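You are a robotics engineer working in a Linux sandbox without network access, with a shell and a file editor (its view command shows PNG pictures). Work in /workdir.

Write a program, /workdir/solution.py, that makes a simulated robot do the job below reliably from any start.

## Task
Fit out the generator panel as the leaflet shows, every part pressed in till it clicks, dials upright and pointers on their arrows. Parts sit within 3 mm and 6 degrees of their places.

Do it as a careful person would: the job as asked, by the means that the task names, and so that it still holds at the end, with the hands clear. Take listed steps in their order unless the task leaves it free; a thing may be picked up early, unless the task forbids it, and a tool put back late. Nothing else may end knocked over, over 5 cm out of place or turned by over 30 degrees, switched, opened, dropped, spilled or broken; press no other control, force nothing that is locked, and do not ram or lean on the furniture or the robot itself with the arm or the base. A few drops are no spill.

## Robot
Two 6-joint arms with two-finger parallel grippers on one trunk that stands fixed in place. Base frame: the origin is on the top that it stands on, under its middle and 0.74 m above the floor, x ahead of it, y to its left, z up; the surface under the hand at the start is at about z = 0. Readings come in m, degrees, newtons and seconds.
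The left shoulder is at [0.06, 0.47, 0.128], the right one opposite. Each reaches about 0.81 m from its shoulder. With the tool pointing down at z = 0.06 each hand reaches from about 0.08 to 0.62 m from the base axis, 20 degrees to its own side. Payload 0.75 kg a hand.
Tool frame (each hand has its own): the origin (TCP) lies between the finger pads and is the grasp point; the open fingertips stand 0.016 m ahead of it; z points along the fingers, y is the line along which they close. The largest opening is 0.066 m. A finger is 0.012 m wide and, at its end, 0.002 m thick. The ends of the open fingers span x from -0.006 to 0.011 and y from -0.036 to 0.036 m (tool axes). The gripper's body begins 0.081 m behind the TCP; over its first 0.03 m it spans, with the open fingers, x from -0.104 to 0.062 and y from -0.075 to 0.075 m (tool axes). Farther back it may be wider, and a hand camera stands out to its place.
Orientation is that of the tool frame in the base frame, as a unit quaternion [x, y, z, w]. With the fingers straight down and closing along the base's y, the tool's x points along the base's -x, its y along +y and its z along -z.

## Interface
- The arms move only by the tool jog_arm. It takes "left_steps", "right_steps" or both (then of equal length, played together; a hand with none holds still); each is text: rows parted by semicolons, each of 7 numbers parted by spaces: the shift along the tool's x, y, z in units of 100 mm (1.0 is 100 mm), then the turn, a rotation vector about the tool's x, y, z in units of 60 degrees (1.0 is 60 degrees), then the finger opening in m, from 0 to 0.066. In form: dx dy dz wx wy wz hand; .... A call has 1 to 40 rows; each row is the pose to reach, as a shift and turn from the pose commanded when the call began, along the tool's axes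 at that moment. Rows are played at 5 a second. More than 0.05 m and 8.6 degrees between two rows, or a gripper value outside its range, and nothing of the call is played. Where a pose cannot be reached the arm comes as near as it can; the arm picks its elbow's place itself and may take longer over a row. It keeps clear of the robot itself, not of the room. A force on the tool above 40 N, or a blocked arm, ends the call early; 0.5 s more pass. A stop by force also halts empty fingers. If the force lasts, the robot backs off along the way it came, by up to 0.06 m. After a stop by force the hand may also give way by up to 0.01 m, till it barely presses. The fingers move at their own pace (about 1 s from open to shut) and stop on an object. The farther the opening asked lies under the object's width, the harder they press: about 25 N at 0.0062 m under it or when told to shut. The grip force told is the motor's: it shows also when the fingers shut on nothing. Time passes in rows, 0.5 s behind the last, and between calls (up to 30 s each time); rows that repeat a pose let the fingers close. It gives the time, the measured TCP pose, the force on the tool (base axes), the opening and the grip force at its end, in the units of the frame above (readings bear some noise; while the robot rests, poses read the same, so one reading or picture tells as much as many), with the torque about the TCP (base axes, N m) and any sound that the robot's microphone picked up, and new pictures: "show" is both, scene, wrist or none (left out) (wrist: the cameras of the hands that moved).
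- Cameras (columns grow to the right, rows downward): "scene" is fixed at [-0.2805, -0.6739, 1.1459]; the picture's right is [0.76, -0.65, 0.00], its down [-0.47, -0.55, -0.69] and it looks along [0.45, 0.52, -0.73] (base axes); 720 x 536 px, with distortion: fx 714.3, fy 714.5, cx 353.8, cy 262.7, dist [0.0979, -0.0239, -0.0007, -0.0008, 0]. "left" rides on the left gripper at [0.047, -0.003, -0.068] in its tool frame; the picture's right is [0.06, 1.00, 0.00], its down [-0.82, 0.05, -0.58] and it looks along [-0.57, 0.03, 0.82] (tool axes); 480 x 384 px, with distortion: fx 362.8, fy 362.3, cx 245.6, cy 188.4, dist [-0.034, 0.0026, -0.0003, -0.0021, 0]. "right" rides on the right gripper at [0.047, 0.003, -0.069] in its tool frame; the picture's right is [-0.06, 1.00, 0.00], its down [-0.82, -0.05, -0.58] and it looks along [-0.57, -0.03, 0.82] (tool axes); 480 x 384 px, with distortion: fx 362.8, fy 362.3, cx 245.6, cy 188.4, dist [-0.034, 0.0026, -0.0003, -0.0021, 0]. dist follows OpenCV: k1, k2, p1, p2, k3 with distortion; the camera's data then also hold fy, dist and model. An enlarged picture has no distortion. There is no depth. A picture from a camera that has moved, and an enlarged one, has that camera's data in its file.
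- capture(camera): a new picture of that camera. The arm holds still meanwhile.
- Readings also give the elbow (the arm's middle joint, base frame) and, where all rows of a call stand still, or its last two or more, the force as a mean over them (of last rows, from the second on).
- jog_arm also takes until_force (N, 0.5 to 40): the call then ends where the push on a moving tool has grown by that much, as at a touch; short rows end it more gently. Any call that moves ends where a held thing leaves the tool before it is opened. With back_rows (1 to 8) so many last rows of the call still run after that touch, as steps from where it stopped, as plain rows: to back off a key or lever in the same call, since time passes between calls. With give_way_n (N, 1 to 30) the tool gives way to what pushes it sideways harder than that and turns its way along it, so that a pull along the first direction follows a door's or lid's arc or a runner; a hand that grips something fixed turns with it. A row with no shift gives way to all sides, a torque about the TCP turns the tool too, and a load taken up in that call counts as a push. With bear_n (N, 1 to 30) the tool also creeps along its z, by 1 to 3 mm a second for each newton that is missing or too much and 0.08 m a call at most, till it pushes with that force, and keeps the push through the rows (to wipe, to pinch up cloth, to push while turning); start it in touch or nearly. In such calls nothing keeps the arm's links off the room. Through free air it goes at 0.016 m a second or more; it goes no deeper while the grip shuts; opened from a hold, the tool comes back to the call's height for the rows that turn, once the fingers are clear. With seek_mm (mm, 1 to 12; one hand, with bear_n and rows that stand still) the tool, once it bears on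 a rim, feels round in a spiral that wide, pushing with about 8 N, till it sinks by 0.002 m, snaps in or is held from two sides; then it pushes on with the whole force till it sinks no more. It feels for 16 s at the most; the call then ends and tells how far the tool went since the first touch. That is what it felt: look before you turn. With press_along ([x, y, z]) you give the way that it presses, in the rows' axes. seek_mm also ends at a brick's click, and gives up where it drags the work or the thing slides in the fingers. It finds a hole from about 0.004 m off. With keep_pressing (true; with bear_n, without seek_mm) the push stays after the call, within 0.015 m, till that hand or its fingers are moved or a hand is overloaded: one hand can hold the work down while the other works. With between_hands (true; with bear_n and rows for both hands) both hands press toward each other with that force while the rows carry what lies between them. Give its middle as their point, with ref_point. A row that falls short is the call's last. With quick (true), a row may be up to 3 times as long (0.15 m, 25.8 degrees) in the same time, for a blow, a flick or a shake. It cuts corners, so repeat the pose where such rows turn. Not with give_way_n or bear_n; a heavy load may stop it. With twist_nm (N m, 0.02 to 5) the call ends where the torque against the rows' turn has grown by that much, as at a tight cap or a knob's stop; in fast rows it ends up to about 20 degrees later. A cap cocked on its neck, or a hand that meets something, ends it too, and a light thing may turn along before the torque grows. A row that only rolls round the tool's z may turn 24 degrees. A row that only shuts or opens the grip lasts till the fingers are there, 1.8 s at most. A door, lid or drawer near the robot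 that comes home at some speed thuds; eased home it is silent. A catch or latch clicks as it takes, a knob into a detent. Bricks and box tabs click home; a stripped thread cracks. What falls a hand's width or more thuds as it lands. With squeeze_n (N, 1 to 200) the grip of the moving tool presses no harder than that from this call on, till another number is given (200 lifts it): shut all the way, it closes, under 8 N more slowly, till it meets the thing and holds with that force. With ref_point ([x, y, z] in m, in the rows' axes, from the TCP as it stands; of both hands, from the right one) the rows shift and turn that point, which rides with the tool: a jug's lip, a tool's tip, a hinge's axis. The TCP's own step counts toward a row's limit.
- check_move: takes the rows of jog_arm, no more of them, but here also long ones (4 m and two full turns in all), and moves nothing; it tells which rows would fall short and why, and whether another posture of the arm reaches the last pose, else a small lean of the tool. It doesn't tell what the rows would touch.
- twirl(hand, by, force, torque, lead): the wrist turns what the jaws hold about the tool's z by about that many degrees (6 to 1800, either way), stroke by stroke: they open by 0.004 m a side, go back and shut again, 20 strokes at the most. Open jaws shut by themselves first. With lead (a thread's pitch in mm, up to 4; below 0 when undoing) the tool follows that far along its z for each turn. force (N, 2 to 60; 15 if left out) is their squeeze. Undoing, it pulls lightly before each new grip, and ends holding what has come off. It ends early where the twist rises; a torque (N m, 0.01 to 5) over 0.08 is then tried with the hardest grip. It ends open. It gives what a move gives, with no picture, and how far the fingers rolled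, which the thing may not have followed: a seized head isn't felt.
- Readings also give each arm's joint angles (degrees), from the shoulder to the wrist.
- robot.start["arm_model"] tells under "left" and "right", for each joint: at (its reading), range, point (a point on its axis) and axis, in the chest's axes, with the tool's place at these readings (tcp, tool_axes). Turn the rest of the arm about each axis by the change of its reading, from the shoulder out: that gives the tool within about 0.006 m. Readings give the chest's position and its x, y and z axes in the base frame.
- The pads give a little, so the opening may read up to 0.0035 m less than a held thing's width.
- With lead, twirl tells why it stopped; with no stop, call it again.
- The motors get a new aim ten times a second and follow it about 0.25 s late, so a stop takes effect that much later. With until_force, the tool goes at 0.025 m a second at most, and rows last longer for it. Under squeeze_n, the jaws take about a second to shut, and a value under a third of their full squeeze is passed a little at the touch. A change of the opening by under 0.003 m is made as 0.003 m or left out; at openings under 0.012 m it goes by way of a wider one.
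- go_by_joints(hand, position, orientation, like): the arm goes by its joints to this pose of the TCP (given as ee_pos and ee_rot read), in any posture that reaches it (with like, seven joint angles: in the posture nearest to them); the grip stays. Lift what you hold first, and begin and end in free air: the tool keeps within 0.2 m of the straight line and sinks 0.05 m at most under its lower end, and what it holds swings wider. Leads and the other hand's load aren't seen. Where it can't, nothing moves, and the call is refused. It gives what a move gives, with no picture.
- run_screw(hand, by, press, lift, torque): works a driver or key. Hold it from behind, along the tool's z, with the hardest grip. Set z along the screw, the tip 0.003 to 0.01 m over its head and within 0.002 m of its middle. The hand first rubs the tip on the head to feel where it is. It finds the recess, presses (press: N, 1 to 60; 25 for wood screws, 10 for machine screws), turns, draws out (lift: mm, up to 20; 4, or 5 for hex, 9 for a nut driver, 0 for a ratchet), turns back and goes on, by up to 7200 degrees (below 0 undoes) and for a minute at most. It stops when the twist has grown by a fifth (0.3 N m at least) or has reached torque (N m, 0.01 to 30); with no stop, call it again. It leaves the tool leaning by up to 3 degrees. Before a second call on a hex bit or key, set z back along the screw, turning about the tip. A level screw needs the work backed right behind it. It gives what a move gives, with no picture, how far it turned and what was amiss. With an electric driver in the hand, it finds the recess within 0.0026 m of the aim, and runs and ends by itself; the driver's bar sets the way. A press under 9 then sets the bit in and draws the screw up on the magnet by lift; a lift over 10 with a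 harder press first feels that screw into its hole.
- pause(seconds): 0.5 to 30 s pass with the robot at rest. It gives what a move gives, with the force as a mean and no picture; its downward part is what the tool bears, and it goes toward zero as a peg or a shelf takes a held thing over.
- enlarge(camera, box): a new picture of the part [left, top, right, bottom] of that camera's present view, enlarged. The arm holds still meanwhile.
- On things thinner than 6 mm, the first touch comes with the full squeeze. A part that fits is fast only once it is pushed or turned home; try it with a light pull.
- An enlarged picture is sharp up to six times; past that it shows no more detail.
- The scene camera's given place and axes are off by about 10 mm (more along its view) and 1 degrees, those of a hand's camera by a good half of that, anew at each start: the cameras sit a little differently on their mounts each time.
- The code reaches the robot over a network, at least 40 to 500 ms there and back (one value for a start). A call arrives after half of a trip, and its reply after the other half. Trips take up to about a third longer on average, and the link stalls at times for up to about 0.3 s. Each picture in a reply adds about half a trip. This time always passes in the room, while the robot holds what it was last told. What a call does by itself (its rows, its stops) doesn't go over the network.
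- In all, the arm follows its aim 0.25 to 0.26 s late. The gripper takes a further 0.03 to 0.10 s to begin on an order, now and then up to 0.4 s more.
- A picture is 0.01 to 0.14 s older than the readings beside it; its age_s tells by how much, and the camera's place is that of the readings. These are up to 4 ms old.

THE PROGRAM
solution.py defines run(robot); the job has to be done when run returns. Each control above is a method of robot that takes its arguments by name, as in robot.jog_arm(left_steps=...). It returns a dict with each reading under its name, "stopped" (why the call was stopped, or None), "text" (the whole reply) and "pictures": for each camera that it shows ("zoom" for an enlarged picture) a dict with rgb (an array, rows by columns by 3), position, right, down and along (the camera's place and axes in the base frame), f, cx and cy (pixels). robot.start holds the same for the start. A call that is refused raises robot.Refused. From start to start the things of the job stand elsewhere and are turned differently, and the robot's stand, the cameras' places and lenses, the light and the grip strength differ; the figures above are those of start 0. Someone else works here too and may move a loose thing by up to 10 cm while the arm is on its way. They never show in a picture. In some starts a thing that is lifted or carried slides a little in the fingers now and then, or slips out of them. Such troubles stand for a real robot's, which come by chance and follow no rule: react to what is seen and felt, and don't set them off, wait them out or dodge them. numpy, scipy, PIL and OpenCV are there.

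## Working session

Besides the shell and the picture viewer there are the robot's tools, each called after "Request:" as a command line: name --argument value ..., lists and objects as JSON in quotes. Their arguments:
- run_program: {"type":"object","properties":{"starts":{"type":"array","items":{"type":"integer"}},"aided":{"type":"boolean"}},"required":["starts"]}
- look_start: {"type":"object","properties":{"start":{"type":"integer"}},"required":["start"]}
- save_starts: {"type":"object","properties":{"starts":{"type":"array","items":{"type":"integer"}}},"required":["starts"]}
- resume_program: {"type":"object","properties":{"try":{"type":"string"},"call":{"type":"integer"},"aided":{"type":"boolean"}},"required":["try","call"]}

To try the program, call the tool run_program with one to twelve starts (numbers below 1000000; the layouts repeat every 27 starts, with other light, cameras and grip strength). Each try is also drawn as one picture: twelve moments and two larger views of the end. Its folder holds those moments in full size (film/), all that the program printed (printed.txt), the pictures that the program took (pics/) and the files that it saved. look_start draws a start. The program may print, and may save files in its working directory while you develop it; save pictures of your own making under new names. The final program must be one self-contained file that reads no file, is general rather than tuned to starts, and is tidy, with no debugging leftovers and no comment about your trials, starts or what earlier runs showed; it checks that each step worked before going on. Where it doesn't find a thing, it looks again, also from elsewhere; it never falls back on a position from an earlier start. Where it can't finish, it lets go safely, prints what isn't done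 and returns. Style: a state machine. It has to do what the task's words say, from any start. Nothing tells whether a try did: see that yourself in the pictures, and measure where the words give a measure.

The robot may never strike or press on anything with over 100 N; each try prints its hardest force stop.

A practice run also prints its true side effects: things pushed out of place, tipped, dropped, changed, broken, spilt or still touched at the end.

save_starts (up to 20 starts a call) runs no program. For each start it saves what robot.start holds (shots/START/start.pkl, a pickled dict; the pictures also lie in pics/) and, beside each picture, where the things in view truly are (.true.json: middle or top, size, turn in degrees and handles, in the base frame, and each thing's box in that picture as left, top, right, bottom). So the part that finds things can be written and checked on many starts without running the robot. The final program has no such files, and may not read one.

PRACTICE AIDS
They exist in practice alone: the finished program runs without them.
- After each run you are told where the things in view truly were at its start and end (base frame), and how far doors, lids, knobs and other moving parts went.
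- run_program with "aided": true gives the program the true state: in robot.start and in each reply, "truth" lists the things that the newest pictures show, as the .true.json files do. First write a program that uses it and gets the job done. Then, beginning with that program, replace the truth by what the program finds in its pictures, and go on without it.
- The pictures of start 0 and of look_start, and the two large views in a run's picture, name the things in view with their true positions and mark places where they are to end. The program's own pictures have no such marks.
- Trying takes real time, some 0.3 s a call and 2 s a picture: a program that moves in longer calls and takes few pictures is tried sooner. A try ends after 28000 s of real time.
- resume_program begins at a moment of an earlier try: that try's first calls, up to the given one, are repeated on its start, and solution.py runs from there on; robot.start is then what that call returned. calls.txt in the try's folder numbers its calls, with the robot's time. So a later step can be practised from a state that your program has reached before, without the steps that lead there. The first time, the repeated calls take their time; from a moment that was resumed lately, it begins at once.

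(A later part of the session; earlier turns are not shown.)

```bash
cd /workdir && cat src/d_parts.py src/e_room.py
```

```text
from c_view import *  # build: drop


# --------------------------------------------------------------------- parts

class Face:
    """The marks on a part's top that tell which way it points, drawn so far from its middle."""

    def __init__(self, paint, half):
        self.cell = half * MM / 36
        fine = paint(lattice(np.full(2, 36 * self.cell), self.cell / 3) / MM)
        self.sketch = cv2.GaussianBlur(fine.astype(np.float32), (0, 0), 2.5)[::3, ::3].copy()

    def read(self, view, top, span, steps):
        """The angle by which the marks are turned from this pose, and how plainly they show."""
        pose = top
        for reach, step in steps:
            pose, likeness = match(view, self.sketch, self.cell, pose, span,
                                   np.arange(-reach, reach + step / 2, step) * DEG)
        return bearing(pose[:3, 0] @ top[:3, :3]), likeness


def dial(radius, green_to, red_from):
    """A dial whose scale has this radius in mm; its green and red arcs part at these degrees."""
    def paint(places):
        away = places[..., :2] / radius + (0, .15)
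        out, angle = length(away), (bearing(away) / DEG + 90) % 360 - 90
        tick = 200 - 220 / 6 * np.clip(np.round((200 - angle) * 6 / 220), 0, 6)
        colours = np.full(places.shape, PAINTS['white'])
        colours[(out > .87) & (out < .985) & (angle < 90) & (angle > green_to)] = PAINTS['green']
        colours[(out > .87) & (out < .985) & (angle < red_from) & (angle > -20)] = PAINTS['red']
        lines = (out * np.abs(angle - tick) * DEG < .024) & (out < 1) & ((out > .77) | (tick == 200))
        colours[lines | (out < .146)] = PAINTS['black']
        return colours
    return Face(paint, 16)


def pointer(body, stripe):
    def paint(places):
        marked = (np.abs(places[..., :1]) < 1.2) & (places[..., 1:2] > 0)
        return np.where(marked, PAINTS[stripe], PAINTS[body])
    return Face(paint, 8.5)


class Kind:
    """A kind of part. Its z axis points out of the panel, its y axis up a dial or along a pointer.

    In mm: `pinch` is the height at which it is held; `mouth` and `seat` are the heights of its
    foot over the panel as it enters and when it is home. `tilts` are the degrees at which it
    can rest, the usual one first, and `face` is given where it has to point the right way.
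    """

    def __init__(self, name, solid, pinch, mouth, seat, tilts, face=None):
        self.name, self.solid, self.face = name, solid, face
        self.pinch, self.mouth, self.seat = np.array([0, 0, pinch * MM]), mouth * MM, seat * MM
        self.tilts, self.lying = np.array(tilts) * DEG, sorted(tilts)[1]
        self.middle = np.array([0, 0, solid.height / 2])
        self.width = 2 * np.interp(pinch * MM + np.arange(-4, 5) * MM, solid.z, solid.r).max()
        self.attitudes = np.array([turn(2, azimuth) @ turn(1, tilt) for tilt in self.tilts
                                   for azimuth in self.azimuths(tilt)])

    def azimuths(self, tilt):
        """The turns on the table that tell apart how the part looks at this tilt."""
        if 0 < tilt < np.pi:
            return np.arange(0, 360, 20) * DEG
        return np.arange(0, 90, 10 if self.solid.square else 90) * DEG

    def odds(self, poses):
        """A discount on poses in which the part is not at its usual tilt."""
        rise = poses[..., 2, 2]
        return np.select([np.abs(rise - np.cos(self.tilts[0])) < .1, rise > .99], [1, .9], .65)

    def oriented(self, view, pose, steps=((180, 12), (8, 2))):
        """The pose turned as the part's face shows it, and how plainly that shows."""
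        angle, likeness = self.face.read(view, pose @ frame(2 * self.middle), 1.2 * MM, steps)
        if self.solid.square:
            angle = np.round(angle / (np.pi / 2)) * np.pi / 2
        return pose @ frame(axes=turn(2, angle)), likeness

    def resting(self, place, axes):
        """Poses with these axes that have the middle over the place and the lowest point on it."""
        lowest = (self.solid.rims[0] @ axes[..., 2, :, None]).min((-1, -2))
        return frame(place - axes @ self.middle * (1, 1, 0) - lowest[..., None] * UP, axes)


def lens(paint):
    solid = Solid((0, 14.15, paint), (19, 14.15, paint), (26.2, 12.6, paint), (29, 0, paint))
    return Kind(f'{paint} lens', solid, 14, 10, .5, (0, 90, 170))


def button(paint):
    solid = Solid((0, 11, paint), (20, 11, paint), (20, 14.7, 'steel'), (24.6, 14.7, 'steel'),
                  (24.6, 13.5, 'steel'), (32.5, 13.5, paint), (33, 0, paint))
    return Kind(f'{paint} button', solid, 27.5, 0, -20, (83, 0, 180))


def knob(paint, stripe):
    solid = Solid(*((z, r, paint) for z, r in ((0, 14.5), (2, 14.5), (2, 12.2), (17, 12.2),
                                               (18, 11.1), (18, 0))))
    return Kind(f'{paint} knob', solid, 11, 14, 0, (0, 97, 180), pointer(paint, stripe))


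METER = Kind('speed meter', Solid(
    (0, 22, 'black'), (28.3, 22, 'black'), (28.3, 23.9, 'black'), (38.6, 23.9, 'black'),
    (39, 20.4, 'black'), (39, 0, 'white'), square=True), 35.5, 0, -28, (0, 86, 180), dial(16.4, 22, 15))
GAUGE = Kind('oil gauge', Solid(
    (0, 22.5, 'steel'), (28, 22.5, 'steel'), (28, 26, 'steel'), (38, 26, 'steel'),
    (39, 22.3, 'steel'), (39, 0, 'white')), 35, 0, -28, (0, 83, 180), dial(17.8, 38, 30))
BUZZER = Kind('buzzer', Solid(
    (0, 11, 'black'), (19.7, 11, 'black'), (19.7, 15, 'black'), (31.5, 15, 'black'),
    *((33, r, 'steel') for r in (11.8, 10.05, 7.75, 6, 3.8, 0))), 27.5, 0, -20, (0, 85, 180))
MUSHROOM = Kind('mushroom button', Solid(
    (0, 11, 'black'), (19.7, 11, 'black'), (19.7, 14.5, 'black'), (32.5, 14.5, 'black'),
    (32.5, 20, 'red'), (43, 20, 'red'), (48, 0, 'red')), 36, 0, -20, (0, 75, 170))
BULB = Kind('bulb', Solid(
    (0, 5.5, 'steel'), (1, 6.5, 'steel'), (11.3, 6.5, 'steel'), (22, 6.5, 'white'), (23.6, 4.2, 'white'),
    (24, 0, 'yellow')), 18.5, 10, 0, (90, 0, 180))

# The leaflet's steps in their order: each part with its place on the panel, in mm.
KIT = ([(METER, HOLES[0][:2]), (GAUGE, HOLES[1][:2]), (BUZZER, HOLES[2][:2]), (MUSHROOM, HOLES[3][:2])]
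       + [(BULB, (x, -5)) for x in COLUMNS]
       + [(lens(paint), (x, -5)) for paint, x in zip(('white', 'green', 'orange', 'red'), COLUMNS)]
       + [(button(paint), (x, -65)) for paint, x in zip(('blue', 'green', 'red', 'yellow'), COLUMNS)]
       + [(knob('black', 'white'), SHAFTS[0]), (knob('grey', 'red'), SHAFTS[1])])


# ------------------------------------------------------------- finding parts

# How far a paint may differ: in its tint, and in the logarithm of its brightness down and up.
LEEWAY = {'table': (.05, .4, .25), 'panel': (.06, .35, .25), 'black': (.15, 9, .5),
          'grey': (.08, .35, .3), 'steel': (.15, .7, 9), 'white': (.09, .22, 9)}
BRIGHT_LEEWAY = (.13, .7, .45)
LIKELY, SURE = .2, .3


@functools.cache
def paint_table():
    """How much every colour, in steps of 4, looks like each paint."""
    def split(colours):
        top = colours.max(-1, keepdims=True) + 10
        return (colours + 10) / top, np.log(top[..., 0])

    tints, levels = split(np.moveaxis(np.mgrid[2:256:4, 2:256:4, 2:256:4], 0, -1).astype(np.float32))
    likeness = []
    for paint, colour in PAINTS.items():
        (tint, level), (off, down, up) = split(np.array(colour)), LEEWAY.get(paint, BRIGHT_LEEWAY)
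        misfit = ((length(tints - tint) / off) ** 2
                  + ((levels - level) / np.where(levels < level, down, up)) ** 2)
        likeness.append((255 * np.exp(-misfit / 2)).astype(np.uint8))
    return np.stack(likeness, -1)


class Sighting:
    """A part at rest somewhere, and how well a picture bore that out (0 to 1)."""

    def __init__(self, kind, pose, score):
        self.kind, self.pose, self.score = kind, pose, score
        self.middle = carry(pose, kind.middle)[0]
        self.outline = carry(pose, kind.solid.rims[0])

    def overlaps(self, other):
        return length(self.middle - other.middle) < .4 * (self.kind.width + other.kind.width)


class Finder:
    """Finds parts in one view; `table` is the table's colour as that camera shows it."""

    def __init__(self, view, table, panel):
        self.view, self.panel = view, panel
        colours = view.rgb * np.float32(PAINTS['table'] / table)
        blurred = cv2.GaussianBlur(colours, (0, 0), 1.2)
        slope = np.hypot(cv2.Sobel(blurred, -1, 1, 0), cv2.Sobel(blurred, -1, 0, 1)).max(2) / 8
        ground = self.liken(blurred)[..., [PAINT_NUMBER['table'], PAINT_NUMBER['panel']]]
        on_panel = view.hull(carry(panel.pose, panel.corners))
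        plain = (slope < 2.2) & (np.where(on_panel, ground[..., 1], ground[..., 0]) > 40)
        plain = cv2.morphologyEx(np.uint8(plain * view.clear), cv2.MORPH_OPEN, np.ones((7, 7)))
        _, labels, stats, _ = cv2.connectedComponentsWithStats(plain, connectivity=4)
        wide = stats[:, cv2.CC_STAT_AREA] > (45 * MM * view.focal / view.eye[2]) ** 2
        self.bare = plain * wide[labels]
        self.ground = ground.max(2) / np.float32(255)
        self.likeness = self.liken(colours)
        self.likeness[self.bare > 0] //= 3
        for points in [carry(panel.pose, rim) for rim in panel.rims] + panel.bodies():
            self.likeness[view.hull(points) > 0] //= 2

    @staticmethod
    def liken(colours):
        return paint_table()[tuple(np.moveaxis(np.clip(colours // 4, 0, 63).astype(int), -1, 0))]

    def skin(self, kind, poses):
        """The patches of the part at these poses, and the area of each that shows."""
        toward = (self.view.eye - carry(poses, kind.middle)) @ poses[..., :3, :3]
        return carry(poses, kind.solid.skin[0]), kind.solid.areas[(toward[..., 0, :] @ OUTLOOKS.T).argmax(-1)]

    def paint_score(self, kind, poses):
        """How well each paint that should show does show."""
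        points, areas = self.skin(kind, poses)
        pixels, paints = self.view.project(points), kind.solid.skin[2]
        seen = areas * self.view.sees(pixels)
        column, row = np.moveaxis(np.clip(pixels + .5, 0, np.array(self.ground.shape[::-1]) - 1).astype(int), -1, 0)
        members = paints[:, None] == np.unique(paints)
        totals = seen @ members + 1e-12
        means = (seen * self.likeness[row, column, paints] / 255) @ members / totals
        weights = totals ** .7 / (totals ** .7).sum(-1, keepdims=True)
        return ((means + .03) ** weights).prod(-1) * np.minimum(1, seen.sum(-1) / areas.sum(-1) + .2) ** 2

    def free_share(self, pixels):
        """The share of bare table or panel at these pixels."""
        seen = self.view.sees(pixels)
        return (sample(self.ground, pixels) > .15)[seen].sum() / (seen.sum() + 1)

    def score(self, kind, pose):
        """The product of how well the paints, the edges and the surroundings bear the part out."""
        _, pixels, normals = self.view.trace(kind.solid, pose)
        hull = cv2.convexHull(self.view.project(carry(pose, kind.solid.rims[0])).astype(np.float32))[:, 0]
        outer = np.array([cv2.pointPolygonTest(hull, pixel, True) < 1 for pixel in pixels.tolist()])
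        if outer.sum() < 8:
            return 0.
        edges = np.average(self.view.agreement(pixels, normals), weights=1 + 2 * outer)
        halo = pixels[outer] + unit(pixels[outer] - hull.mean(0)) * (
            3 * MM * self.view.focal / length(pose[:3, 3] - self.view.eye))
        return np.sqrt(self.paint_score(kind, pose)) * edges * (.2 + .8 * self.free_share(halo)) * kind.odds(pose)

    def settle(self, kind, pose, reach=5):
        """Slide and turn the part on its ground till it lies where the picture shows it."""
        middle = carry(pose, kind.middle)[0]
        shift = self.view.best_shift(kind.solid, pose, reach)[1]
        pose = frame(self.view.meet(self.view.project(middle) + shift, middle[2]) - middle) @ pose
        turns = kind.solid.square or abs(pose[2, 2]) < .999
        pose = self.view.fit(kind.solid, pose, doubt((4, 4, .5), (.01, .01, 10 if turns else .01)), (3, 2, 2))[0]
        score = self.score(kind, pose)
        if kind.face and pose[2, 2] > .99 and score > LIKELY:
            pose, likeness = kind.oriented(self.view, pose)
            score *= min(1, .3 + likeness)
        return Sighting(kind, pose, score)

    def blobs(self):
        """Patches of one paint, or of anything but table: the paint's numbers, middle and area."""
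        masks = [(list(PAINT_NUMBER.values()), self.bare == 0)]
        masks += [([PAINT_NUMBER[paint]], self.likeness[..., PAINT_NUMBER[paint]] > 90)
                  for paint in ('black', 'white', 'red', 'orange', 'yellow', 'green', 'blue')]
        bridge = 2 * int(5 * MM * self.view.focal / self.view.eye[2]) + 1
        for paints, mask in masks:
            mask = cv2.morphologyEx(np.uint8(mask * self.view.clear), cv2.MORPH_OPEN, np.ones((3, 3)))
            mask = cv2.morphologyEx(mask, cv2.MORPH_CLOSE, disc(bridge))
            for contour in cv2.findContours(mask, cv2.RETR_LIST, cv2.CHAIN_APPROX_SIMPLE)[0]:
                moments = cv2.moments(contour)
                if moments['m00'] > 25 and cv2.contourArea(contour, True) < 0:
                    yield paints, np.array([moments['m10'], moments['m01']]) / moments['m00'], moments['m00']

    def guesses(self, kind, paints, pixel, area, ground):
        """Poses at which the part's patches of these paints would make the blob, with their scores."""
        poses = kind.resting(self.view.meet(pixel, ground + kind.middle[2]) * (1, 1, 0) + ground * UP, kind.attitudes)
        points, areas = self.skin(kind, poses)
        areas = areas * np.isin(kind.solid.skin[2], paints) + 1e-12
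        middles = np.einsum('np,npk->nk', areas, points) / areas.sum(1)[:, None]
        poses = frame(self.view.meet(pixel, middles[:, 2:]) - middles) @ poses
        ratio = np.maximum(areas.sum(1) / area, area / areas.sum(1))
        scores = self.paint_score(kind, poses) / np.sqrt(ratio) * np.sqrt(kind.odds(poses))
        return zip(scores, itertools.repeat(kind), poses)

    def find(self, kinds):
        """Sightings of these kinds, on the table or on the panel; rivals for one thing included."""
        found = []
        for paints, pixel, size in self.blobs():
            ground = PANEL_TOP * self.panel.covers(self.view.meet(pixel, PANEL_TOP + 10 * MM))
            scale = length(self.view.meet(pixel, ground + 15 * MM) - self.view.eye) / self.view.focal
            area = size * scale ** 2 / length(self.view.rays(pixel)) ** 3
            ring = pixel + circle(24)[:, :2] * (np.sqrt(area / np.pi) + 12 * MM) / scale
            if not (6 * MM) ** 2 < area < (80 * MM) ** 2 or self.free_share(ring) < .3:
                continue
            guesses = [guess for kind in kinds if np.isin(kind.solid.skin[2], paints).any()
                       for guess in self.guesses(kind, paints, pixel, area, ground)]
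            tried = []
            for score, kind, pose in sorted(guesses, key=lambda guess: -guess[0]):
                if score < .25 or len(tried) == 5:
                    break
                if not any(kind is other and pose[:3, 2] @ axis > .8 for other, axis in tried):
                    tried.append((kind, pose[:3, 2]))
                    found.append(self.settle(kind, pose))
        return best_of(sighting for sighting in found if sighting.score > LIKELY)


def best_of(sightings):
    """The best sighting of each kind at each place."""
    kept = []
    for sighting in sorted(sightings, key=lambda sighting: -sighting.score):
        if not any(other.kind is sighting.kind and other.overlaps(sighting) for other in kept):
            kept.append(sighting)
    return kept


def share_out(sightings, kinds):
    """The sightings that together best account for these parts, with one part to a thing."""
    things = []
    for sighting in sorted(sightings, key=lambda sighting: -sighting.score):
        rivals = next((rivals for rivals in things if rivals[0].overlaps(sighting)), None)
        if rivals is None:
            things.append(rivals := [])
        rivals.append(sighting)
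    table = [[next((rival for rival in rivals if rival.kind is kind), None) for rivals in things]
             for kind in kinds]
    gains = np.array([[entry.score ** 2 if entry else 0 for entry in row] for row in table])
    pairs = zip(*linear_sum_assignment(gains.reshape(len(kinds), len(things)), maximize=True))
    return [table[row][column] for row, column in pairs if table[row][column]]
from d_parts import *  # build: drop


# ---------------------------------------------------------------------- room

CELL = 2.5 * MM
CORNER = np.array([-.16, -.72])
PLACES = np.stack(np.broadcast_arrays(CORNER[0] + CELL * np.arange(400)[:, None],
                                      CORNER[1] + CELL * np.arange(600), 0.), -1).astype(np.float32)
LEVELS = np.r_[0:96:4, 96:420:12] * MM
FARTHEST = 70 * MM
CLUTTER_TOP = 80 * MM
BOARDS_FROM, BOARD_SLOPE, BOARD_TOP = .46, 1.95, .275

# Balls that make up the hand: x, y, z in the tool frame and radius, in mm. A finger's lie along
# its edges, at several distances from its tip, with y from its pad. The body's include a margin.
FINGER_BALLS = np.array([
    (3.7 + across * (4 + widening * back), 1 + thickening * back, 16 - back, 1.2 + .06 * back)
    for back in (1, 8, 16, 25, 34, 43, 53, 65) for across, widening, thickening in (
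        (-1, .31, .14), (1, .31, .14), (-1, .14, .38), (0, 0, .38), (1, .14, .38))]) * MM
BODY_BALLS = np.array(
    [(6, y, -88, 30) for y in (-60, -30, 0, 30, 60)]
    + [(x, y, z, 22) for x, z in ((-95, -114), (-68, -124)) for y in (-12, 12)]
    + [(52, 0, -76, 19), (4, 0, -66, 18), (-15, 0, -122, 42), (0, 0, -165, 48), (0, 0, -200, 48)]) * MM
FOREARM_RADIUS = 45 * MM


@functools.cache
def mounts():
    """The heights of the robot's own feet and post."""
    heights = np.where(length(PLACES[..., :2]) < 52 * MM, .05, 0)
    heights[length(PLACES[..., :2]) < 36 * MM] = LEVELS[-1]
    for shoulder in SHOULDER.values():
        away = PLACES[..., :2] - shoulder[:2]
        heights[length(away) < .11] = .03
        heights[(away[..., 0] < 0) & (np.abs(away[..., 1]) < .055)] = .08
        heights[length(away) < .075] = .16
    return heights


def cells(points):
    """The map's row and column at each point."""
    index = ((points[..., :2] - CORNER) / CELL + .5).astype(int)
    return tuple(np.clip(index[..., k], 0, PLACES.shape[k] - 1) for k in (0, 1))


def stamp(heights, points):
    """Raise the map under the convex body round these points to its top."""
    mask = np.zeros(heights.shape, np.uint8)
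    cv2.fillConvexPoly(mask, cv2.convexHull(np.stack(cells(points)[::-1], -1).astype(np.int32)), 1)
    np.maximum(heights, mask * points[:, 2].max(), out=heights)


class Clutter:
    """The heights of the things that are not the job's, carved out by the sight of bare table."""

    def __init__(self):
        self.upper_bound = np.full(PLACES.shape[:2], CLUTTER_TOP, np.float32)
        self.seen, self.paper = np.zeros((2, *PLACES.shape[:2]), bool)

    def carve(self, view, bare, white):
        def mapped(mask, level):
            grid = np.c_[(0, CELL, 0), (CELL, 0, 0), np.r_[CORNER, level] - view.eye]
            return cv2.warpPerspective(np.uint8(mask), camera @ grid, PLACES.shape[1::-1],
                                       flags=cv2.INTER_NEAREST | cv2.WARP_INVERSE_MAP) > 0

        camera = np.c_[np.eye(3, 2) * view.focal, np.r_[view.centre, 1]] @ view.pose[:3, :3].T
        self.seen |= mapped(view.clear, 0)
        self.paper |= mapped(white * view.clear, 0)
        for level in np.arange(0, CLUTTER_TOP, 8 * MM):
            free = mapped(bare, level)
            self.upper_bound[free] = np.minimum(self.upper_bound[free], level)

    def heights(self):
        """The map of heights. What is large, at the back and white or unseen is a leaning leaflet."""
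        taken = np.uint8(self.upper_bound > 0)
        paper = cv2.morphologyEx(taken * (self.paper | ~self.seen), cv2.MORPH_CLOSE, np.ones((31, 31)))
        boards = cv2.morphologyEx(taken * cv2.dilate(paper, disc(7)), cv2.MORPH_OPEN, np.ones((13, 25)))
        behind = np.maximum.accumulate(boards * (PLACES[..., 0] > BOARDS_FROM), axis=0).cumsum(0) * CELL
        things = self.upper_bound * cv2.morphologyEx(taken * (behind == 0), cv2.MORPH_OPEN, np.ones((3, 3)))
        heights = np.maximum(things, np.minimum(behind * BOARD_SLOPE, BOARD_TOP))
        return np.maximum(cv2.dilate(heights, disc(3)), mounts())


class Room:
    """Tells how far places and arms are from what stands on the table."""

    def __init__(self, heights):
        flat = [cv2.distanceTransform((heights <= level).astype(np.uint8), cv2.DIST_L2, 5)
                for level in LEVELS]
        flat = [np.clip((layer - .5) * np.float32(CELL), 0, FARTHEST) ** 2 for layer in flat]
        self.gaps = np.empty((len(LEVELS),) + heights.shape, np.uint8)
        for k, level in enumerate(LEVELS):
            nearest = flat[k].copy()
            for under in range(k):
                rise = np.float32(level - LEVELS[under + 1])
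                if rise < FARTHEST:
                    np.minimum(nearest, flat[under] + rise ** 2, out=nearest)
            self.gaps[k] = np.sqrt(nearest) / MM + .5

    def gap(self, points):
        level = np.maximum(np.searchsorted(LEVELS, points[..., 2]) - 1, 0)
        return self.gaps[(level, *cells(points))] * MM

    def clearance(self, side, joints, opening, load=np.zeros((0, 4))):
        """How near the arm, with a load of balls in its hand, comes to anything."""
        tool, elbow, wrist = links(side, joints)
        finger = FINGER_BALLS + (0, opening / 2, 0, 0)
        balls = np.vstack([BODY_BALLS, finger, finger * (1, -1, 1, 1), load])
        centres = carry(tool, balls[:, :3])
        nearest = (self.gap(centres) - balls[:, 3]).min(-1)
        table = (centres[..., :len(BODY_BALLS), 2] - BODY_BALLS[:, 3]).min(-1)
        forearm = wrist[..., None, :] + np.c_[[.2, .4, .6]] * (elbow - wrist)[..., None, :]
        return np.min([nearest, table, self.gap(forearm).min(-1) - FOREARM_RADIUS], 0)


def densely(path, step=1.5 * DEG):
    """The path through joint space, filled in."""
    pieces = [np.linspace(a, b, 2 + int(np.abs(b - a).max() / step))[1:]
              for a, b in zip(path, path[1:])]
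    return np.vstack([path[0]] + pieces)


def aloft(side, joints, height, reach):
    """The nearest posture with the tool at least that high and at most that far out."""
    tool = links(side, joints)[0]
    tool[2, 3] = max(tool[2, 3], height)
    out = unit((tool[:3, 3] - SHOULDER[side]) * (1, 1, 0))
    far = (tool[:3, 3] - SHOULDER[side]) @ out
    ins = max(0, far - reach) + np.arange(0, .15, .01)
    options, margins = joints_for(side, frame(-ins[:, None] * out) @ tool)
    usable = (margins > 0) & (np.abs(options - joints).max(1) < 80 * DEG)
    return options[usable.argmax()] if usable.any() else joints


def route(room, side, start, goal, opening, load):
    """A short way through joint space that keeps clear of everything."""
    ways = [[start, goal]] + [
        [start, aloft(side, start, height, reach), aloft(side, goal, height, reach), goal]
        for reach in (.6, .42, .3) for height in (.12, .16, .21, .27)]
    best = -np.inf, None
    for way in ways:
        path = densely(way)
        gaps = room.clearance(side, path, opening, load)
        tips = links(side, path)[0][:, :3, 3]
        wanted = np.minimum.reduce([np.full(len(path), 20 * MM)] + [
            gaps[end] - 3 * MM + .12 * length(tips - tips[end]) for end in (0, -1)])
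        shortfall = min((gaps - wanted).min(), tips[:, 2].min() - tips[[0, -1], 2].min() + .01)
        if shortfall >= 0:
            return way
        if shortfall > best[0] and gaps.min() >= min(gaps[0], gaps[-1], 8 * MM) - 2 * MM:
            best = shortfall, way
    if best[1] is None:
        raise Trouble(f'no free way for the {side} arm')
    return best[1]
```

```bash
cd /workdir && cat src/f_arm.py src/g_plan.py
```

```text
from e_room import *  # build: drop


# ---------------------------------------------------------------------- arms

WIDE_OPEN = 66 * MM
FAST, SLOW = .22, .05

# The joints' lag behind their aims: a fixed part and a part for each metre of reach.
SAG = np.array([[0, .22, -.25, 0, -.07, 0], [0, -3.1, 0, 0, 0, 0]]) * DEG
FRICTION = np.array([[.12, .35, .3, .15, .18, .12], [0, 1.4, 0, 0, 0, 0]]) * DEG

# The joints' errors: an offset at the middle posture and a slope from there.
ERROR_DOUBT = np.array([[1.2, .6, .4, 2.5, 1.5, 1.5], [.3, .3, .3, .5, .5, .3]]) * DEG
MIDDLE = np.array([0, 10, 90, 0, 80, 0]) * DEG


def slack(side, read, way):
    """How far the aims must lead the joints, for their sag and their friction along the way."""
    reach = length((links(side, read)[2] - SHOULDER[side])[..., :2])[..., None]
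    return SAG[0] + SAG[1] * reach + way * (FRICTION[0] + FRICTION[1] * reach)


class Arm:
    """One arm with its camera.

    Poses and joints are true ones, but for three in the motors' terms: `read` is what they
    tell, `wanted` what they should tell, and `aim` what they were told.
    """

    def __init__(self, robot, side):
        self.robot, self.side, self.grip, self.holds = robot, side, WIDE_OPEN, False
        self.errors, self.clicks, self.table = np.zeros_like(ERROR_DOUBT), 0, None
        self.note(robot.start)
        self.told_mount = (inverse(links(side, self.read)[0])
                           @ camera_pose(robot.start['pictures'][side]))
        self.mount, self.mounted, self.blank = self.told_mount, False, None
        self.relax()

    def note(self, reply):
        tool = frame(reply[self.side + '_ee_pos'],
                     Rotation.from_quat(reply[self.side + '_ee_rot']).as_matrix())
        self.read, self.opening = joints_for(self.side, tool)[0], reply[self.side + '_opening']
        self.reply = reply
        heard = reply['text'].partition('heard:')[2].partition('\n')[0]
        self.clicks += 'snap' in heard or 'click' in heard

    def relax(self):
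        """Aim at where the arm is, which also ends any push."""
        self.wanted, self.way, self.trim = self.read, np.zeros(6), np.zeros(6)
        self.aim = self.read + slack(self.side, self.read, self.way)
        pose = links(self.side, self.aim)[0]
        self.note(self.robot.go_by_joints(
            hand=self.side, position=pose[:3, 3].tolist(), like=self.reply[self.side + '_joint angles'],
            orientation=Rotation.from_matrix(pose[:3, :3]).as_quat().tolist()))

    def true(self, read, errors=None):
        """The joints' true angles at these readings."""
        offset, slope = self.errors if errors is None else errors
        return read + offset + slope * (read - MIDDLE)

    def reading(self, joints):
        return (joints - self.errors[0] + self.errors[1] * MIDDLE) / (1 + self.errors[1])

    @property
    def joints(self):
        return self.true(self.read)

    @property
    def tool(self):
        return links(self.side, self.joints)[0]

    def play(self, aims, **options):
        """Send the arm through these aims, one to a row."""
        while len(aims):
            poses = inverse(links(self.side, self.aim)[0]) @ links(self.side, aims[:40])[0]
            turns = Rotation.from_matrix(poses[:, :3, :3]).as_rotvec()
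            count = min(len(poses), 1 + np.argmax(np.r_[length(turns) > 110 * DEG, True]))
            table = np.c_[poses[:, :3, 3] / .1, turns / (60 * DEG), np.full(len(poses), self.grip)]
            rows = ';'.join(' '.join(f'{x:.6f}' for x in row) for row in table[:count])
            self.note(self.robot.jog_arm(**{self.side + '_steps': rows}, **options))
            self.aim, aims = aims[count - 1], aims[count:]
            halt = self.reply['stopped'] or 'out of reach' in self.reply['text'] and 'out of reach'
            if halt and 'bear_n' not in options:
                self.relax()
                raise Trouble(f'the {self.side} arm was halted: {halt}')

    def follow(self, path, speed=FAST, correction=None):
        """Go through these joint angles; with a correction, make up that share of the last miss."""
        path = densely([self.wanted, *self.reading(np.array(path))], .2 * DEG)
        ways = np.array(list(itertools.accumulate(
            np.diff(path, axis=0), lambda way, step: np.clip(way + step / (.15 * DEG), -1, 1),
            initial=self.way)))
        trim = 0 * self.trim if correction is None else self.trim + correction * (self.wanted - self.read)
        aims = path + slack(self.side, path, ways) + np.linspace(self.trim, trim, len(path))
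        aims[0], self.wanted, self.way, self.trim = self.aim, path[-1], ways[-1], trim
        tools, aimed = links(self.side, path)[0], links(self.side, aims)[0]
        steps, jumps = change_to(tools[1:], tools[:-1]), change_to(aimed[1:], aimed[:-1])
        effort = np.maximum.reduce([length(steps[:, :3]) * 5 / speed, length(jumps[:, :3]) * 5 / FAST,
                                    length(jumps[:, 3:]) / (7 * DEG),
                                    np.abs(np.diff(aims, axis=0)).max(1) / (8 * DEG)])
        clock = np.r_[0, np.cumsum(effort + 1e-9)]
        shares = np.r_[.4, .8, np.ones(max(0, int(clock[-1] - 1.4))), .8, .4] if clock[-1] > 1 else np.r_[.7, .3]
        ticks = np.cumsum(shares) / shares.sum() * clock[-1]
        self.play(np.stack([np.interp(ticks, clock, column) for column in aims.T], 1))

    def glide(self, goal, speed=SLOW, correction=0.):
        """Take the tool straight to the pose."""
        start = links(self.side, self.true(self.wanted))[0]
        change = change_to(goal, start)
        poses = [nudged(start, share * change) for share in np.linspace(0, 1, 9)[1:]]
        self.follow(joints_for(self.side, np.array(poses))[0], speed, correction)

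    def home_in(self, goal, back, gaps):
        """Come up to the pose in steps, from so far along `back`, each making up the last miss."""
        for count, gap in enumerate(gaps):
            self.glide(frame(gap * MM * back) @ goal, correction=.8 if count else 0)

    def set_grip(self, opening):
        self.grip = float(np.clip(opening, 0, WIDE_OPEN))
        self.play(self.aim[None])

    def press(self, force, rows=10, **options):
        """Push straight down, then ease off."""
        down = -links(self.side, self.aim + self.joints - self.read)[0][2, :3]
        self.play(np.tile(self.aim, (rows, 1)), bear_n=force, press_along=down.tolist(), **options)
        self.relax()

    def picture(self):
        """An undistorted picture, and the joints' readings that go with it."""
        picture = self.robot.enlarge(camera=self.side, box=[0, 0, 480, 384])['pictures']['zoom']
        self.read = joints_for(self.side, camera_pose(picture) @ inverse(self.told_mount))[0]
        return picture

    def look(self):
        """A view without the fingers. The first ones also show how the camera sits on the hand."""
        picture = self.picture()
        if not self.mounted:
            pose, _, share = find_fingers(View(picture, self.told_mount), self.opening)
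            log('fingers', self.side, share, change_to(pose, np.eye(4)) / doubt(1, 1))  # dev
            if share > .7:
                self.mount, self.mounted = inverse(pose) @ self.told_mount, True
        view = View(picture, self.tool @ self.mount)
        for hull in Fingers(self.opening).hulls:
            view.cover(carry(self.tool, hull), 3)
        if self.blank is None:
            self.blank = View(picture, self.mount)
            self.blank.clear = cv2.erode(view.clear, disc(41), borderValue=0)
        return view

    def would_see(self, camera, spots):
        """Which spots a camera at this pose would see from high enough, clear of the fingers."""
        seen = [self.blank.sees(self.blank.project(carry(self.mount @ inverse(camera), spots + rise * UP)))
                for rise in (0, 30 * MM)]
        return seen[0] & seen[1] & (unit(camera[:3, 3] - spots)[:, 2] > np.cos(40 * DEG))

    def viewpoints(self, room, targets, distance, leans, heading=0.):
        """Free postures from which the camera faces one of the targets, with the camera's poses."""
        headings = heading + np.arange(0, 360, 30)[:, None] * DEG
        axes = tool_axes(headings, np.array(leans) * DEG).reshape(-1, 3, 3)
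        ahead = self.mount[:3, 3] + distance * unit(self.mount[:3, 2] - .1 * self.mount[:3, 1])
        tools = frame(np.asarray(targets)[:, None] - axes @ ahead, axes).reshape(-1, 4, 4)
        joints, margins = joints_for(self.side, tools)
        joints, tools = joints[margins > 2 * DEG], tools[margins > 2 * DEG]
        free = room.clearance(self.side, joints, WIDE_OPEN) > 18 * MM
        return joints[free], tools[free] @ self.mount

    def effort(self, joints):
        """Roughly the seconds that it takes to get to these postures."""
        return np.abs(joints - self.joints).max(-1) / (35 * DEG) + 1


def calibrate(arms, sightings, panel_pose):
    """Find the joints' errors and the panel's pose that explain all sightings of the panel."""
    def unpack(x):
        pose = nudged(panel_pose, np.r_[x[:2], 0, 0, 0, x[2]])
        return pose, dict(zip(arms, x[3:].reshape(len(arms), *ERROR_DOUBT.shape) * ERROR_DOUBT))

    def misfit(x):
        pose, errors = unpack(x)
        terms = [x[:3] / (.03, .03, .1), x[3:]]
        for side, read, seen, weight in sightings:
            arm = arms[side]
            camera = links(side, arm.true(read, errors[side]))[0] @ arm.mount
            term = weight @ change_to(camera @ seen, pose)
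            terms.append(term / (1 + term @ term / 25) ** .25)
        return np.concatenate(terms)

    first = np.r_[0, 0, 0, np.ravel([arm.errors / ERROR_DOUBT for arm in arms.values()])]
    pose, errors = unpack(least_squares(misfit, first, x_scale='jac').x)
    for side, arm in arms.items():
        arm.errors = errors[side]
    return pose
from f_arm import *  # build: drop


# ------------------------------------------------------------------ planning

PINCH = np.array([3.7, 0, 11]) * MM
FINGER_ROOM, TIGHT_ROOM = 16 * MM, 9 * MM
HEADINGS = np.arange(24) * 15 * DEG
LEAST_LEAN, MOST_LEAN = -52, 45
# The degrees by which a held part's axis may lie off the fingers' own.
HOLD_ANGLES = (*range(-165, 181, 15), 35, 40, -50, 130, -140)
UPRIGHT, LYING, INVERTED = range(3)
LEG_COST = 8

# One way to hold a part at rest: the hand's heading from the part's (an index to HEADINGS),
# its lean in degrees, and a key that is the same wherever the part sits so in the fingers.
Stance = collections.namedtuple('Stance', 'rest offset lean hold')
# Where a held part goes, with the hand's axes there: a spot on the table, or None for its socket.
Landing = collections.namedtuple('Landing', 'spot axis axes')
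Leg = collections.namedtuple('Leg', 'side grasp width room landing')


def rest_of(pose):
    return UPRIGHT if pose[2, 2] > .8 else INVERTED if pose[2, 2] < -.8 else LYING


def stances(kind):
    for angle in HOLD_ANGLES:
        ways = [(LYING, 0, angle + min(kind.lying, 90), 0), (LYING, 12, angle - min(kind.lying, 90), 0)]
        for offset in range(0, 24, 6 if kind.solid.square else 1):
            ways += [(UPRIGHT, offset, angle, offset if kind.face else 0),
                     (INVERTED, offset, angle % 360 - 180, 0)]
        yield from (Stance(rest, offset, lean, (angle, roll)) for rest, offset, lean, roll in ways
                    if LEAST_LEAN <= lean <= MOST_LEAN)
    yield from (Stance(LYING, offset, lean, 'ends') for offset in (6, 18) for lean in range(-30, 31, 15))


def width_of(kind, stance):
    return kind.solid.height if stance.hold == 'ends' else kind.width


def grasps(kind, stance, poses, headings):
    """Tool poses that pinch the part, with the fingertips clear of what it rests on."""
    lean = stance.lean * DEG
    tips = 5 * MM * (np.cos(lean) + abs(np.sin(lean))) + 2 * MM
    pinch = kind.middle if stance.hold == 'ends' else kind.pinch
    if stance.rest == UPRIGHT and abs(stance.lean) <= 30:
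        pinch = np.maximum(pinch, (tips + MM - kind.seat) * UP)
    places = carry(poses, pinch)[..., 0, :]
    places[..., 2] = np.maximum(places[..., 2], carry(poses, kind.solid.rims[0])[..., 2].min(-1) + tips)
    axes = tool_axes(headings, lean)
    return frame(places - axes @ PINCH, axes)


def awkwardness(room, side, tools, opening):
    """The cost of working at these tool poses; infinite where the arm cannot."""
    joints, margins = joints_for(side, tools)
    costs, able = np.full(margins.shape, np.inf), margins > 2 * DEG
    gaps = room.clearance(side, joints[able], min(opening, WIDE_OPEN))
    reach = length((tools[able][:, :3, 3] - SHOULDER[side])[:, :2])
    costs[able] = np.where(gaps > 1.5 * MM, 10 * np.exp(-gaps / (4 * MM)), np.inf) + (
        3 * np.exp(-margins[able] / (4 * DEG)) + (np.maximum(reach - .45, 0) / .12) ** 2
        + (1 + tools[able][:, 2, 2]) * 3)
    return costs


class Planner:
    """Finds the cheapest chain of picking up and setting down that ends with the part in its socket."""

    def __init__(self, room, kind, seat, spots, whim):
        self.room, self.kind, self.spots, self.whim = room, kind, spots, whim
        self.stances, self.tables = list(stances(kind)), {}
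        self.onward = collections.defaultdict(lambda: (np.inf, None))
        for side, stance in itertools.product(SHOULDER, self.stances):
            if stance.rest == UPRIGHT and abs(stance.lean) <= 30:
                tool = grasps(kind, stance, seat, bearing(seat[:3, 0]) + HEADINGS[stance.offset])
                cost = awkwardness(room, side, raised(tool, 6 * MM)[None], kind.width + TIGHT_ROOM)[0]
                self.offer(side, stance, cost + (stance.lean / 12) ** 2, Landing(None, UP, tool[:3, :3]))

    def offer(self, side, stance, cost, landing):
        if cost < self.onward[side, stance.hold][0]:
            self.onward[side, stance.hold] = cost, landing

    def table(self, side, stance):
        """The costs of the stance at every spot, for every heading of the part."""
        key = side, stance.rest, stance.lean, stance.hold == 'ends'
        if key not in self.tables:
            pose = self.kind.resting(np.zeros(3), turn(1, (stance.rest == LYING) * self.kind.lying * DEG))
            tools = grasps(self.kind, stance, pose, HEADINGS)
            tools[:, :2, 3] = -(tools[:, :3, :3] @ PINCH)[:, :2]
            self.tables[key] = self.whim(len(self.spots))[:, None] + awkwardness(
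                self.room, side, frame(self.spots)[:, None] @ tools,
                width_of(self.kind, stance) + FINGER_ROOM)
        return np.roll(self.tables[key], -stance.offset, 1)

    def add_a_stop(self):
        """Allow one more setting down on the way to the socket."""
        ways = [(side, stance) for side in SHOULDER for stance in self.stances if stance.rest != INVERTED]
        resting = np.full((2, len(self.spots), len(HEADINGS)), np.inf)
        for side, stance in ways:
            onward = self.onward[side, stance.hold][0] + LEG_COST + 3 * (stance.hold == 'ends')
            if onward < np.inf:
                resting[stance.rest] = np.minimum(resting[stance.rest], self.table(side, stance) + onward)
        for side, stance in ways:
            if resting[stance.rest].min() < self.onward[side, stance.hold][0]:
                costs = self.table(side, stance) + resting[stance.rest]
                self.offer(side, stance, costs.min(), self.landing(stance, costs))

    def landing(self, stance, costs):
        spot, heading = np.unravel_index(costs.argmin(), costs.shape)
        attitude = turn(2, HEADINGS[heading]) @ turn(1, (stance.rest == LYING) * self.kind.lying * DEG)
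        return Landing(self.spots[spot], attitude[:, 2],
                       tool_axes(HEADINGS[heading] + HEADINGS[stance.offset], stance.lean * DEG))

    def first_leg(self, pose):
        """The grasp for the part at this pose, and where to take it."""
        rest, starts = rest_of(pose), []
        heading = bearing(pose[:3, 2] if rest == LYING else pose[:3, 0])
        usable = [stance for stance in self.stances if stance.rest == rest]
        tools = np.array([grasps(self.kind, stance, pose, heading + HEADINGS[stance.offset]) for stance in usable])
        widths = np.array([width_of(self.kind, stance) for stance in usable])
        tested = raised(tools, 6 * MM) if carry(pose, self.kind.pinch)[0, 2] > PANEL_TOP else tools
        for side, width, spare in itertools.product(SHOULDER, set(widths), (FINGER_ROOM, TIGHT_ROOM)):
            costs = (awkwardness(self.room, side, tested, width + spare) + self.whim(len(tools))
                     + 2 * (spare == TIGHT_ROOM) + 3 * (width != self.kind.width))
            starts += [(costs[k], (side, usable[k].hold), tools[k], width, spare)
                       for k in np.flatnonzero((widths == width) & (costs < np.inf))]
        if not starts:
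            raise Trouble(f'the fingers cannot get at the {self.kind.name}')
        for stops in range(5):
            cost, key, *grasp = min(starts, key=lambda start: start[0] + self.onward[start[1]][0])
            onward, landing = self.onward[key]
            if cost + onward < (stops + 1) * (LEG_COST + 2) or not len(self.spots):
                break
            self.add_a_stop()
        if landing is None:
            raise Trouble(f'no way to bring the {self.kind.name} to its place')
        return Leg(key[0], *grasp, landing)

    def refuge(self, side, tool, hold):
        """The nearest landing on the table for a part that is held in whatever way."""
        angle, options = np.arctan2(hold[0, 2], -hold[2, 2]) / DEG, []
        for stance in self.stances:
            if stance.rest != INVERTED and (stance.hold == 'ends') == (abs(hold[1, 2]) > .7):
                askew = 0 if stance.hold == 'ends' else abs(wrapped((stance.hold[0] - angle) * DEG)) / DEG
                costs = self.table(side, stance) + 20 * length(self.spots - tool[:3, 3])[:, None]
                options.append((costs.min(initial=np.inf) + askew, stance, costs))
        cost, stance, costs = min(options, key=lambda option: option[0])
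        if cost == np.inf:
            raise Trouble(f'no free spot for the {self.kind.name}')
        return self.landing(stance, costs)
```

```bash
cd /workdir && cat src/h_scene.py
```

```text
from g_plan import *  # build: drop


# ------------------------------------------------------- knowing the work top

PANEL_AREA = np.array([.3, .14, PANEL_TOP])
NO_LOAD = np.zeros((0, 4))


class Bench:
    """The two arms and all that their cameras have found. One arm is out, the other parked."""

    def __init__(self, robot):
        self.arms = {side: Arm(robot, side) for side in SHOULDER}
        self.arm, self.dice = self.arms['right'], np.random.default_rng(0)
        self.panel, self.clutter = Panel(), Clutter()
        self.loose, self.sightings, self.on_table = [kind for kind, _ in KIT], [], []

    def parts(self):
        """Where the loose parts most likely are."""
        return share_out(self.sightings, self.loose)

    def forget(self, part):
        self.sightings = [other for other in self.sightings if not other.overlaps(part)]

    def room(self, without=None):
        heights = self.clutter.heights()
        if self.panel.pose is not None:
            for points in [carry(self.panel.pose, self.panel.corners)] + self.panel.bodies():
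                stamp(heights, points)
        for part in self.parts():
            if not (without and part.overlaps(without)):
                stamp(heights, part.outline)
        return Room(heights)

    def free_spots(self, room, kind):
        """Places with room for the part, between things that are known to stand on the table."""
        known = [shoulder[:2] for shoulder in SHOULDER.values()] + self.on_table
        hull = cv2.convexHull(np.float32(known))
        spots = PLACES[::12, ::12].reshape(-1, 3).astype(float)
        spots = spots[room.gap(spots) > kind.solid.radius + 22 * MM]
        return spots[[cv2.pointPolygonTest(hull, spot[:2].tolist(), True) > .02 for spot in spots]]

    def go(self, room, joints, load=NO_LOAD):
        arm = self.arm
        arm.follow(route(room, arm.side, arm.joints, joints, max(arm.grip, arm.opening), load)[1:])

    def park(self, room):
        home = frame(SHOULDER[self.arm.side] + (.2, 0, .11), tool_axes(0.))
        self.go(room, joints_for(self.arm.side, home)[0])

    def use(self, room, side):
        if side != self.arm.side:
            self.park(room)
            self.arm = self.arms[side]

    def views(self, room, targets, distances, leans, sides=SHOULDER):
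        """Pictures of the targets, each from another direction than those before."""
        options = [(side, joints, camera) for side in sides for distance in distances
                   for joints, camera in zip(*self.arms[side].viewpoints(
                       room, targets, distance, leans, self.dice.random()))]
        if not options:
            return
        sides, joints, cameras = map(np.array, zip(*options))
        toward = unit(cameras[:, :3, 3] - np.mean(targets, 0))
        sight = room.gap(np.mean(targets, 0) + np.c_[[.035, .05, .07, .1]] * toward[:, None]).min(1)
        costs = np.abs(np.arccos(toward[:, 2]) / DEG - 20) / 6 + 8 * np.exp(-sight / (12 * MM))
        while True:
            efforts = np.where(sides == self.arm.side, self.arm.effort(joints), 8)
            best = np.argmin(costs + efforts)
            self.use(room, str(sides[best]))
            self.arm.grip = WIDE_OPEN if not self.arm.holds else self.arm.grip
            self.go(room, joints[best])
            costs = costs + 20 * np.exp(-length(toward - toward[best]) / .3)
            yield self.arm.look()

    def find_panel(self):
        """Look over the middle of the table till the panel is found."""
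        room, targets = self.room(), PANEL_AREA + lattice(np.full(2, .05), .05).reshape(-1, 3)
        for view in itertools.islice(self.views(room, targets, (.4,), (15, 25, 35), ['left']), 5):
            pose = match_panel(view, self.panel, frame(PANEL_AREA), .22, np.arange(0, 360, 5) * DEG)
            pose, _, share = view.fit(self.panel, pose, doubt((20, 20, 15), (3, 3, 5)), (10, 7, 5, 4, 3, 2, 2))
            log('overview', share, pose[:3, 3] / MM)  # dev
            if share > .6:
                self.panel.pose = frame(view.meet(view.project(pose[:3, 3]), PANEL_TOP),
                                        turn(2, bearing(pose[:3, 0])))
                return
        raise Trouble('the panel was not found')

    def calibrate(self, side, records):
        """Learn the arm's errors, and the table's colour, from views of the panel."""
        room, arm, used, colours = self.room(), self.arms[side], [], []
        self.use(room, side)
        targets = carry(self.panel.pose, lattice(np.array([.07, .03]), .035).reshape(-1, 3)[::2])
        around = PLACES[::4, ::4].reshape(-1, 3)
        around = around[self.panel.covers(around, .09) & ~self.panel.covers(around, .04)]
        for _ in range(10):
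            joints, cameras = map(np.concatenate, zip(*(
                arm.viewpoints(room, targets, distance, (-15, 0, 15, 30))
                for distance in ((.2, .24, .29) if used else (.27, .32)))))
            novelty = np.min([length((joints - other) * (2, 1.5, 1, 1.5, 1, .5)) for other in used] or [0], 0)
            used.append(joints[np.argmax(3 * novelty - (3 if used else 15) * cameras[:, 2, 2] - arm.effort(joints) / 2)])
            self.go(room, used[-1])
            view = arm.look()
            pose = match_panel(view, self.panel, self.panel.pose, .07, np.arange(-6, 7, 2) * DEG)
            pose, information, share = view.fit(self.panel, pose, doubt(15, 3), (14, 10, 7, 5, 4, 3, 2, 2))
            log('calibrate', side, 'share %.2f' % share, change_to(pose, self.panel.pose) / doubt(1, 1))  # dev
            if share > .6:
                spread = inverse(information) + np.diag(doubt(.3, .15) ** 2)
                records.append((side, arm.read, inverse(view.pose) @ pose, np.linalg.cholesky(inverse(spread)).T))
                self.panel.pose = calibrate(self.arms, records, self.panel.pose)
                pixels = view.project(around)
                colours.append(sample(view.rgb, pixels[view.sees(pixels)]))
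            if len(colours) == 6:
                arm.table = np.median(np.vstack(colours), 0)
                return
        raise Trouble(f'the {side} hand did not get enough clear views of the panel')

    def study(self, view):
        """Take in the parts and the bare table that the view shows."""
        finder = Finder(view, self.arm.table, self.panel)
        fitted = [carry(self.panel.pose, pose[:3, 3])[0] for _, pose in self.panel.fitted]
        found = [part for part in finder.find(dict.fromkeys(self.loose))
                 if all(length((part.middle - place)[:2]) > 10 * MM for place in fitted)]
        self.sightings = best_of(found + [old for old in self.sightings if not any(
            new.kind is old.kind and new.overlaps(old) and new.score > .75 * old.score for new in found)])
        corners = carry(self.panel.pose, self.panel.corners)
        bare = finder.bare * (1 - view.hull(np.vstack([corners, corners * (1, 1, 0)])))
        margin = disc(2 * int(9 * MM * view.focal / view.eye[2]) + 1)
        for part in set(found) & set(self.parts()):
            bare |= cv2.dilate(view.hull(part.outline), margin)
        self.clutter.carve(view, bare, finder.likeness[..., PAINT_NUMBER['white']] > 100)
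        self.clutter.upper_bound[self.panel.covers(PLACES, 22 * MM)] = 0
        log('study', self.arm.side, [(p.kind.name, round(float(p.score), 2), round(float(p.pose[2, 2]), 1)) for p in found if p in self.parts()])  # dev
        return found, bare

    def sweep(self, spots, least):
        """Study view after view till fewer than `least` of the spots remain to be had in one.

        A spot is done once it has shown as bare, or has been in view from two directions.
        """
        room, options, spots = self.room(), [], spots.astype(np.float32)
        targets = PLACES[70:340:28, 170:540:28].reshape(-1, 3) + (*self.dice.uniform(-.03, .03, 2), 0)
        targets = targets[length(targets[:, None] - spots).min(1) < .1]
        for side, arm in self.arms.items():
            joints, cameras = arm.viewpoints(room, targets, .3, (-15, 0, 18, 35), self.dice.random())
            options += [(side, *option, arm.would_see(option[1], spots)) for option in zip(joints, cameras)]
        sides, joints, cameras, covered = map(np.array, zip(*options))
        needs = np.ones(len(spots))
        while True:
            gains = covered @ needs
            efforts = np.where(sides == self.arm.side, self.arm.effort(joints), 10)
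            best = np.argmax(gains * (gains >= least) / (efforts + 4))
            if gains[best] < least:
                return
            self.use(room, str(sides[best]))
            self.arm.grip = WIDE_OPEN
            self.go(room, joints[best])
            view = self.arm.look()
            bare = self.study(view)[1]
            done = covered[best].copy()
            needs[done] = np.maximum(needs[done] - .5, 0) * (sample(bare, view.project(spots[done])) == 0)
            covered[np.ix_(length(cameras[:, :3, 3] - view.eye) < .12, done)] = False
            covered[best] = False
            yield
```

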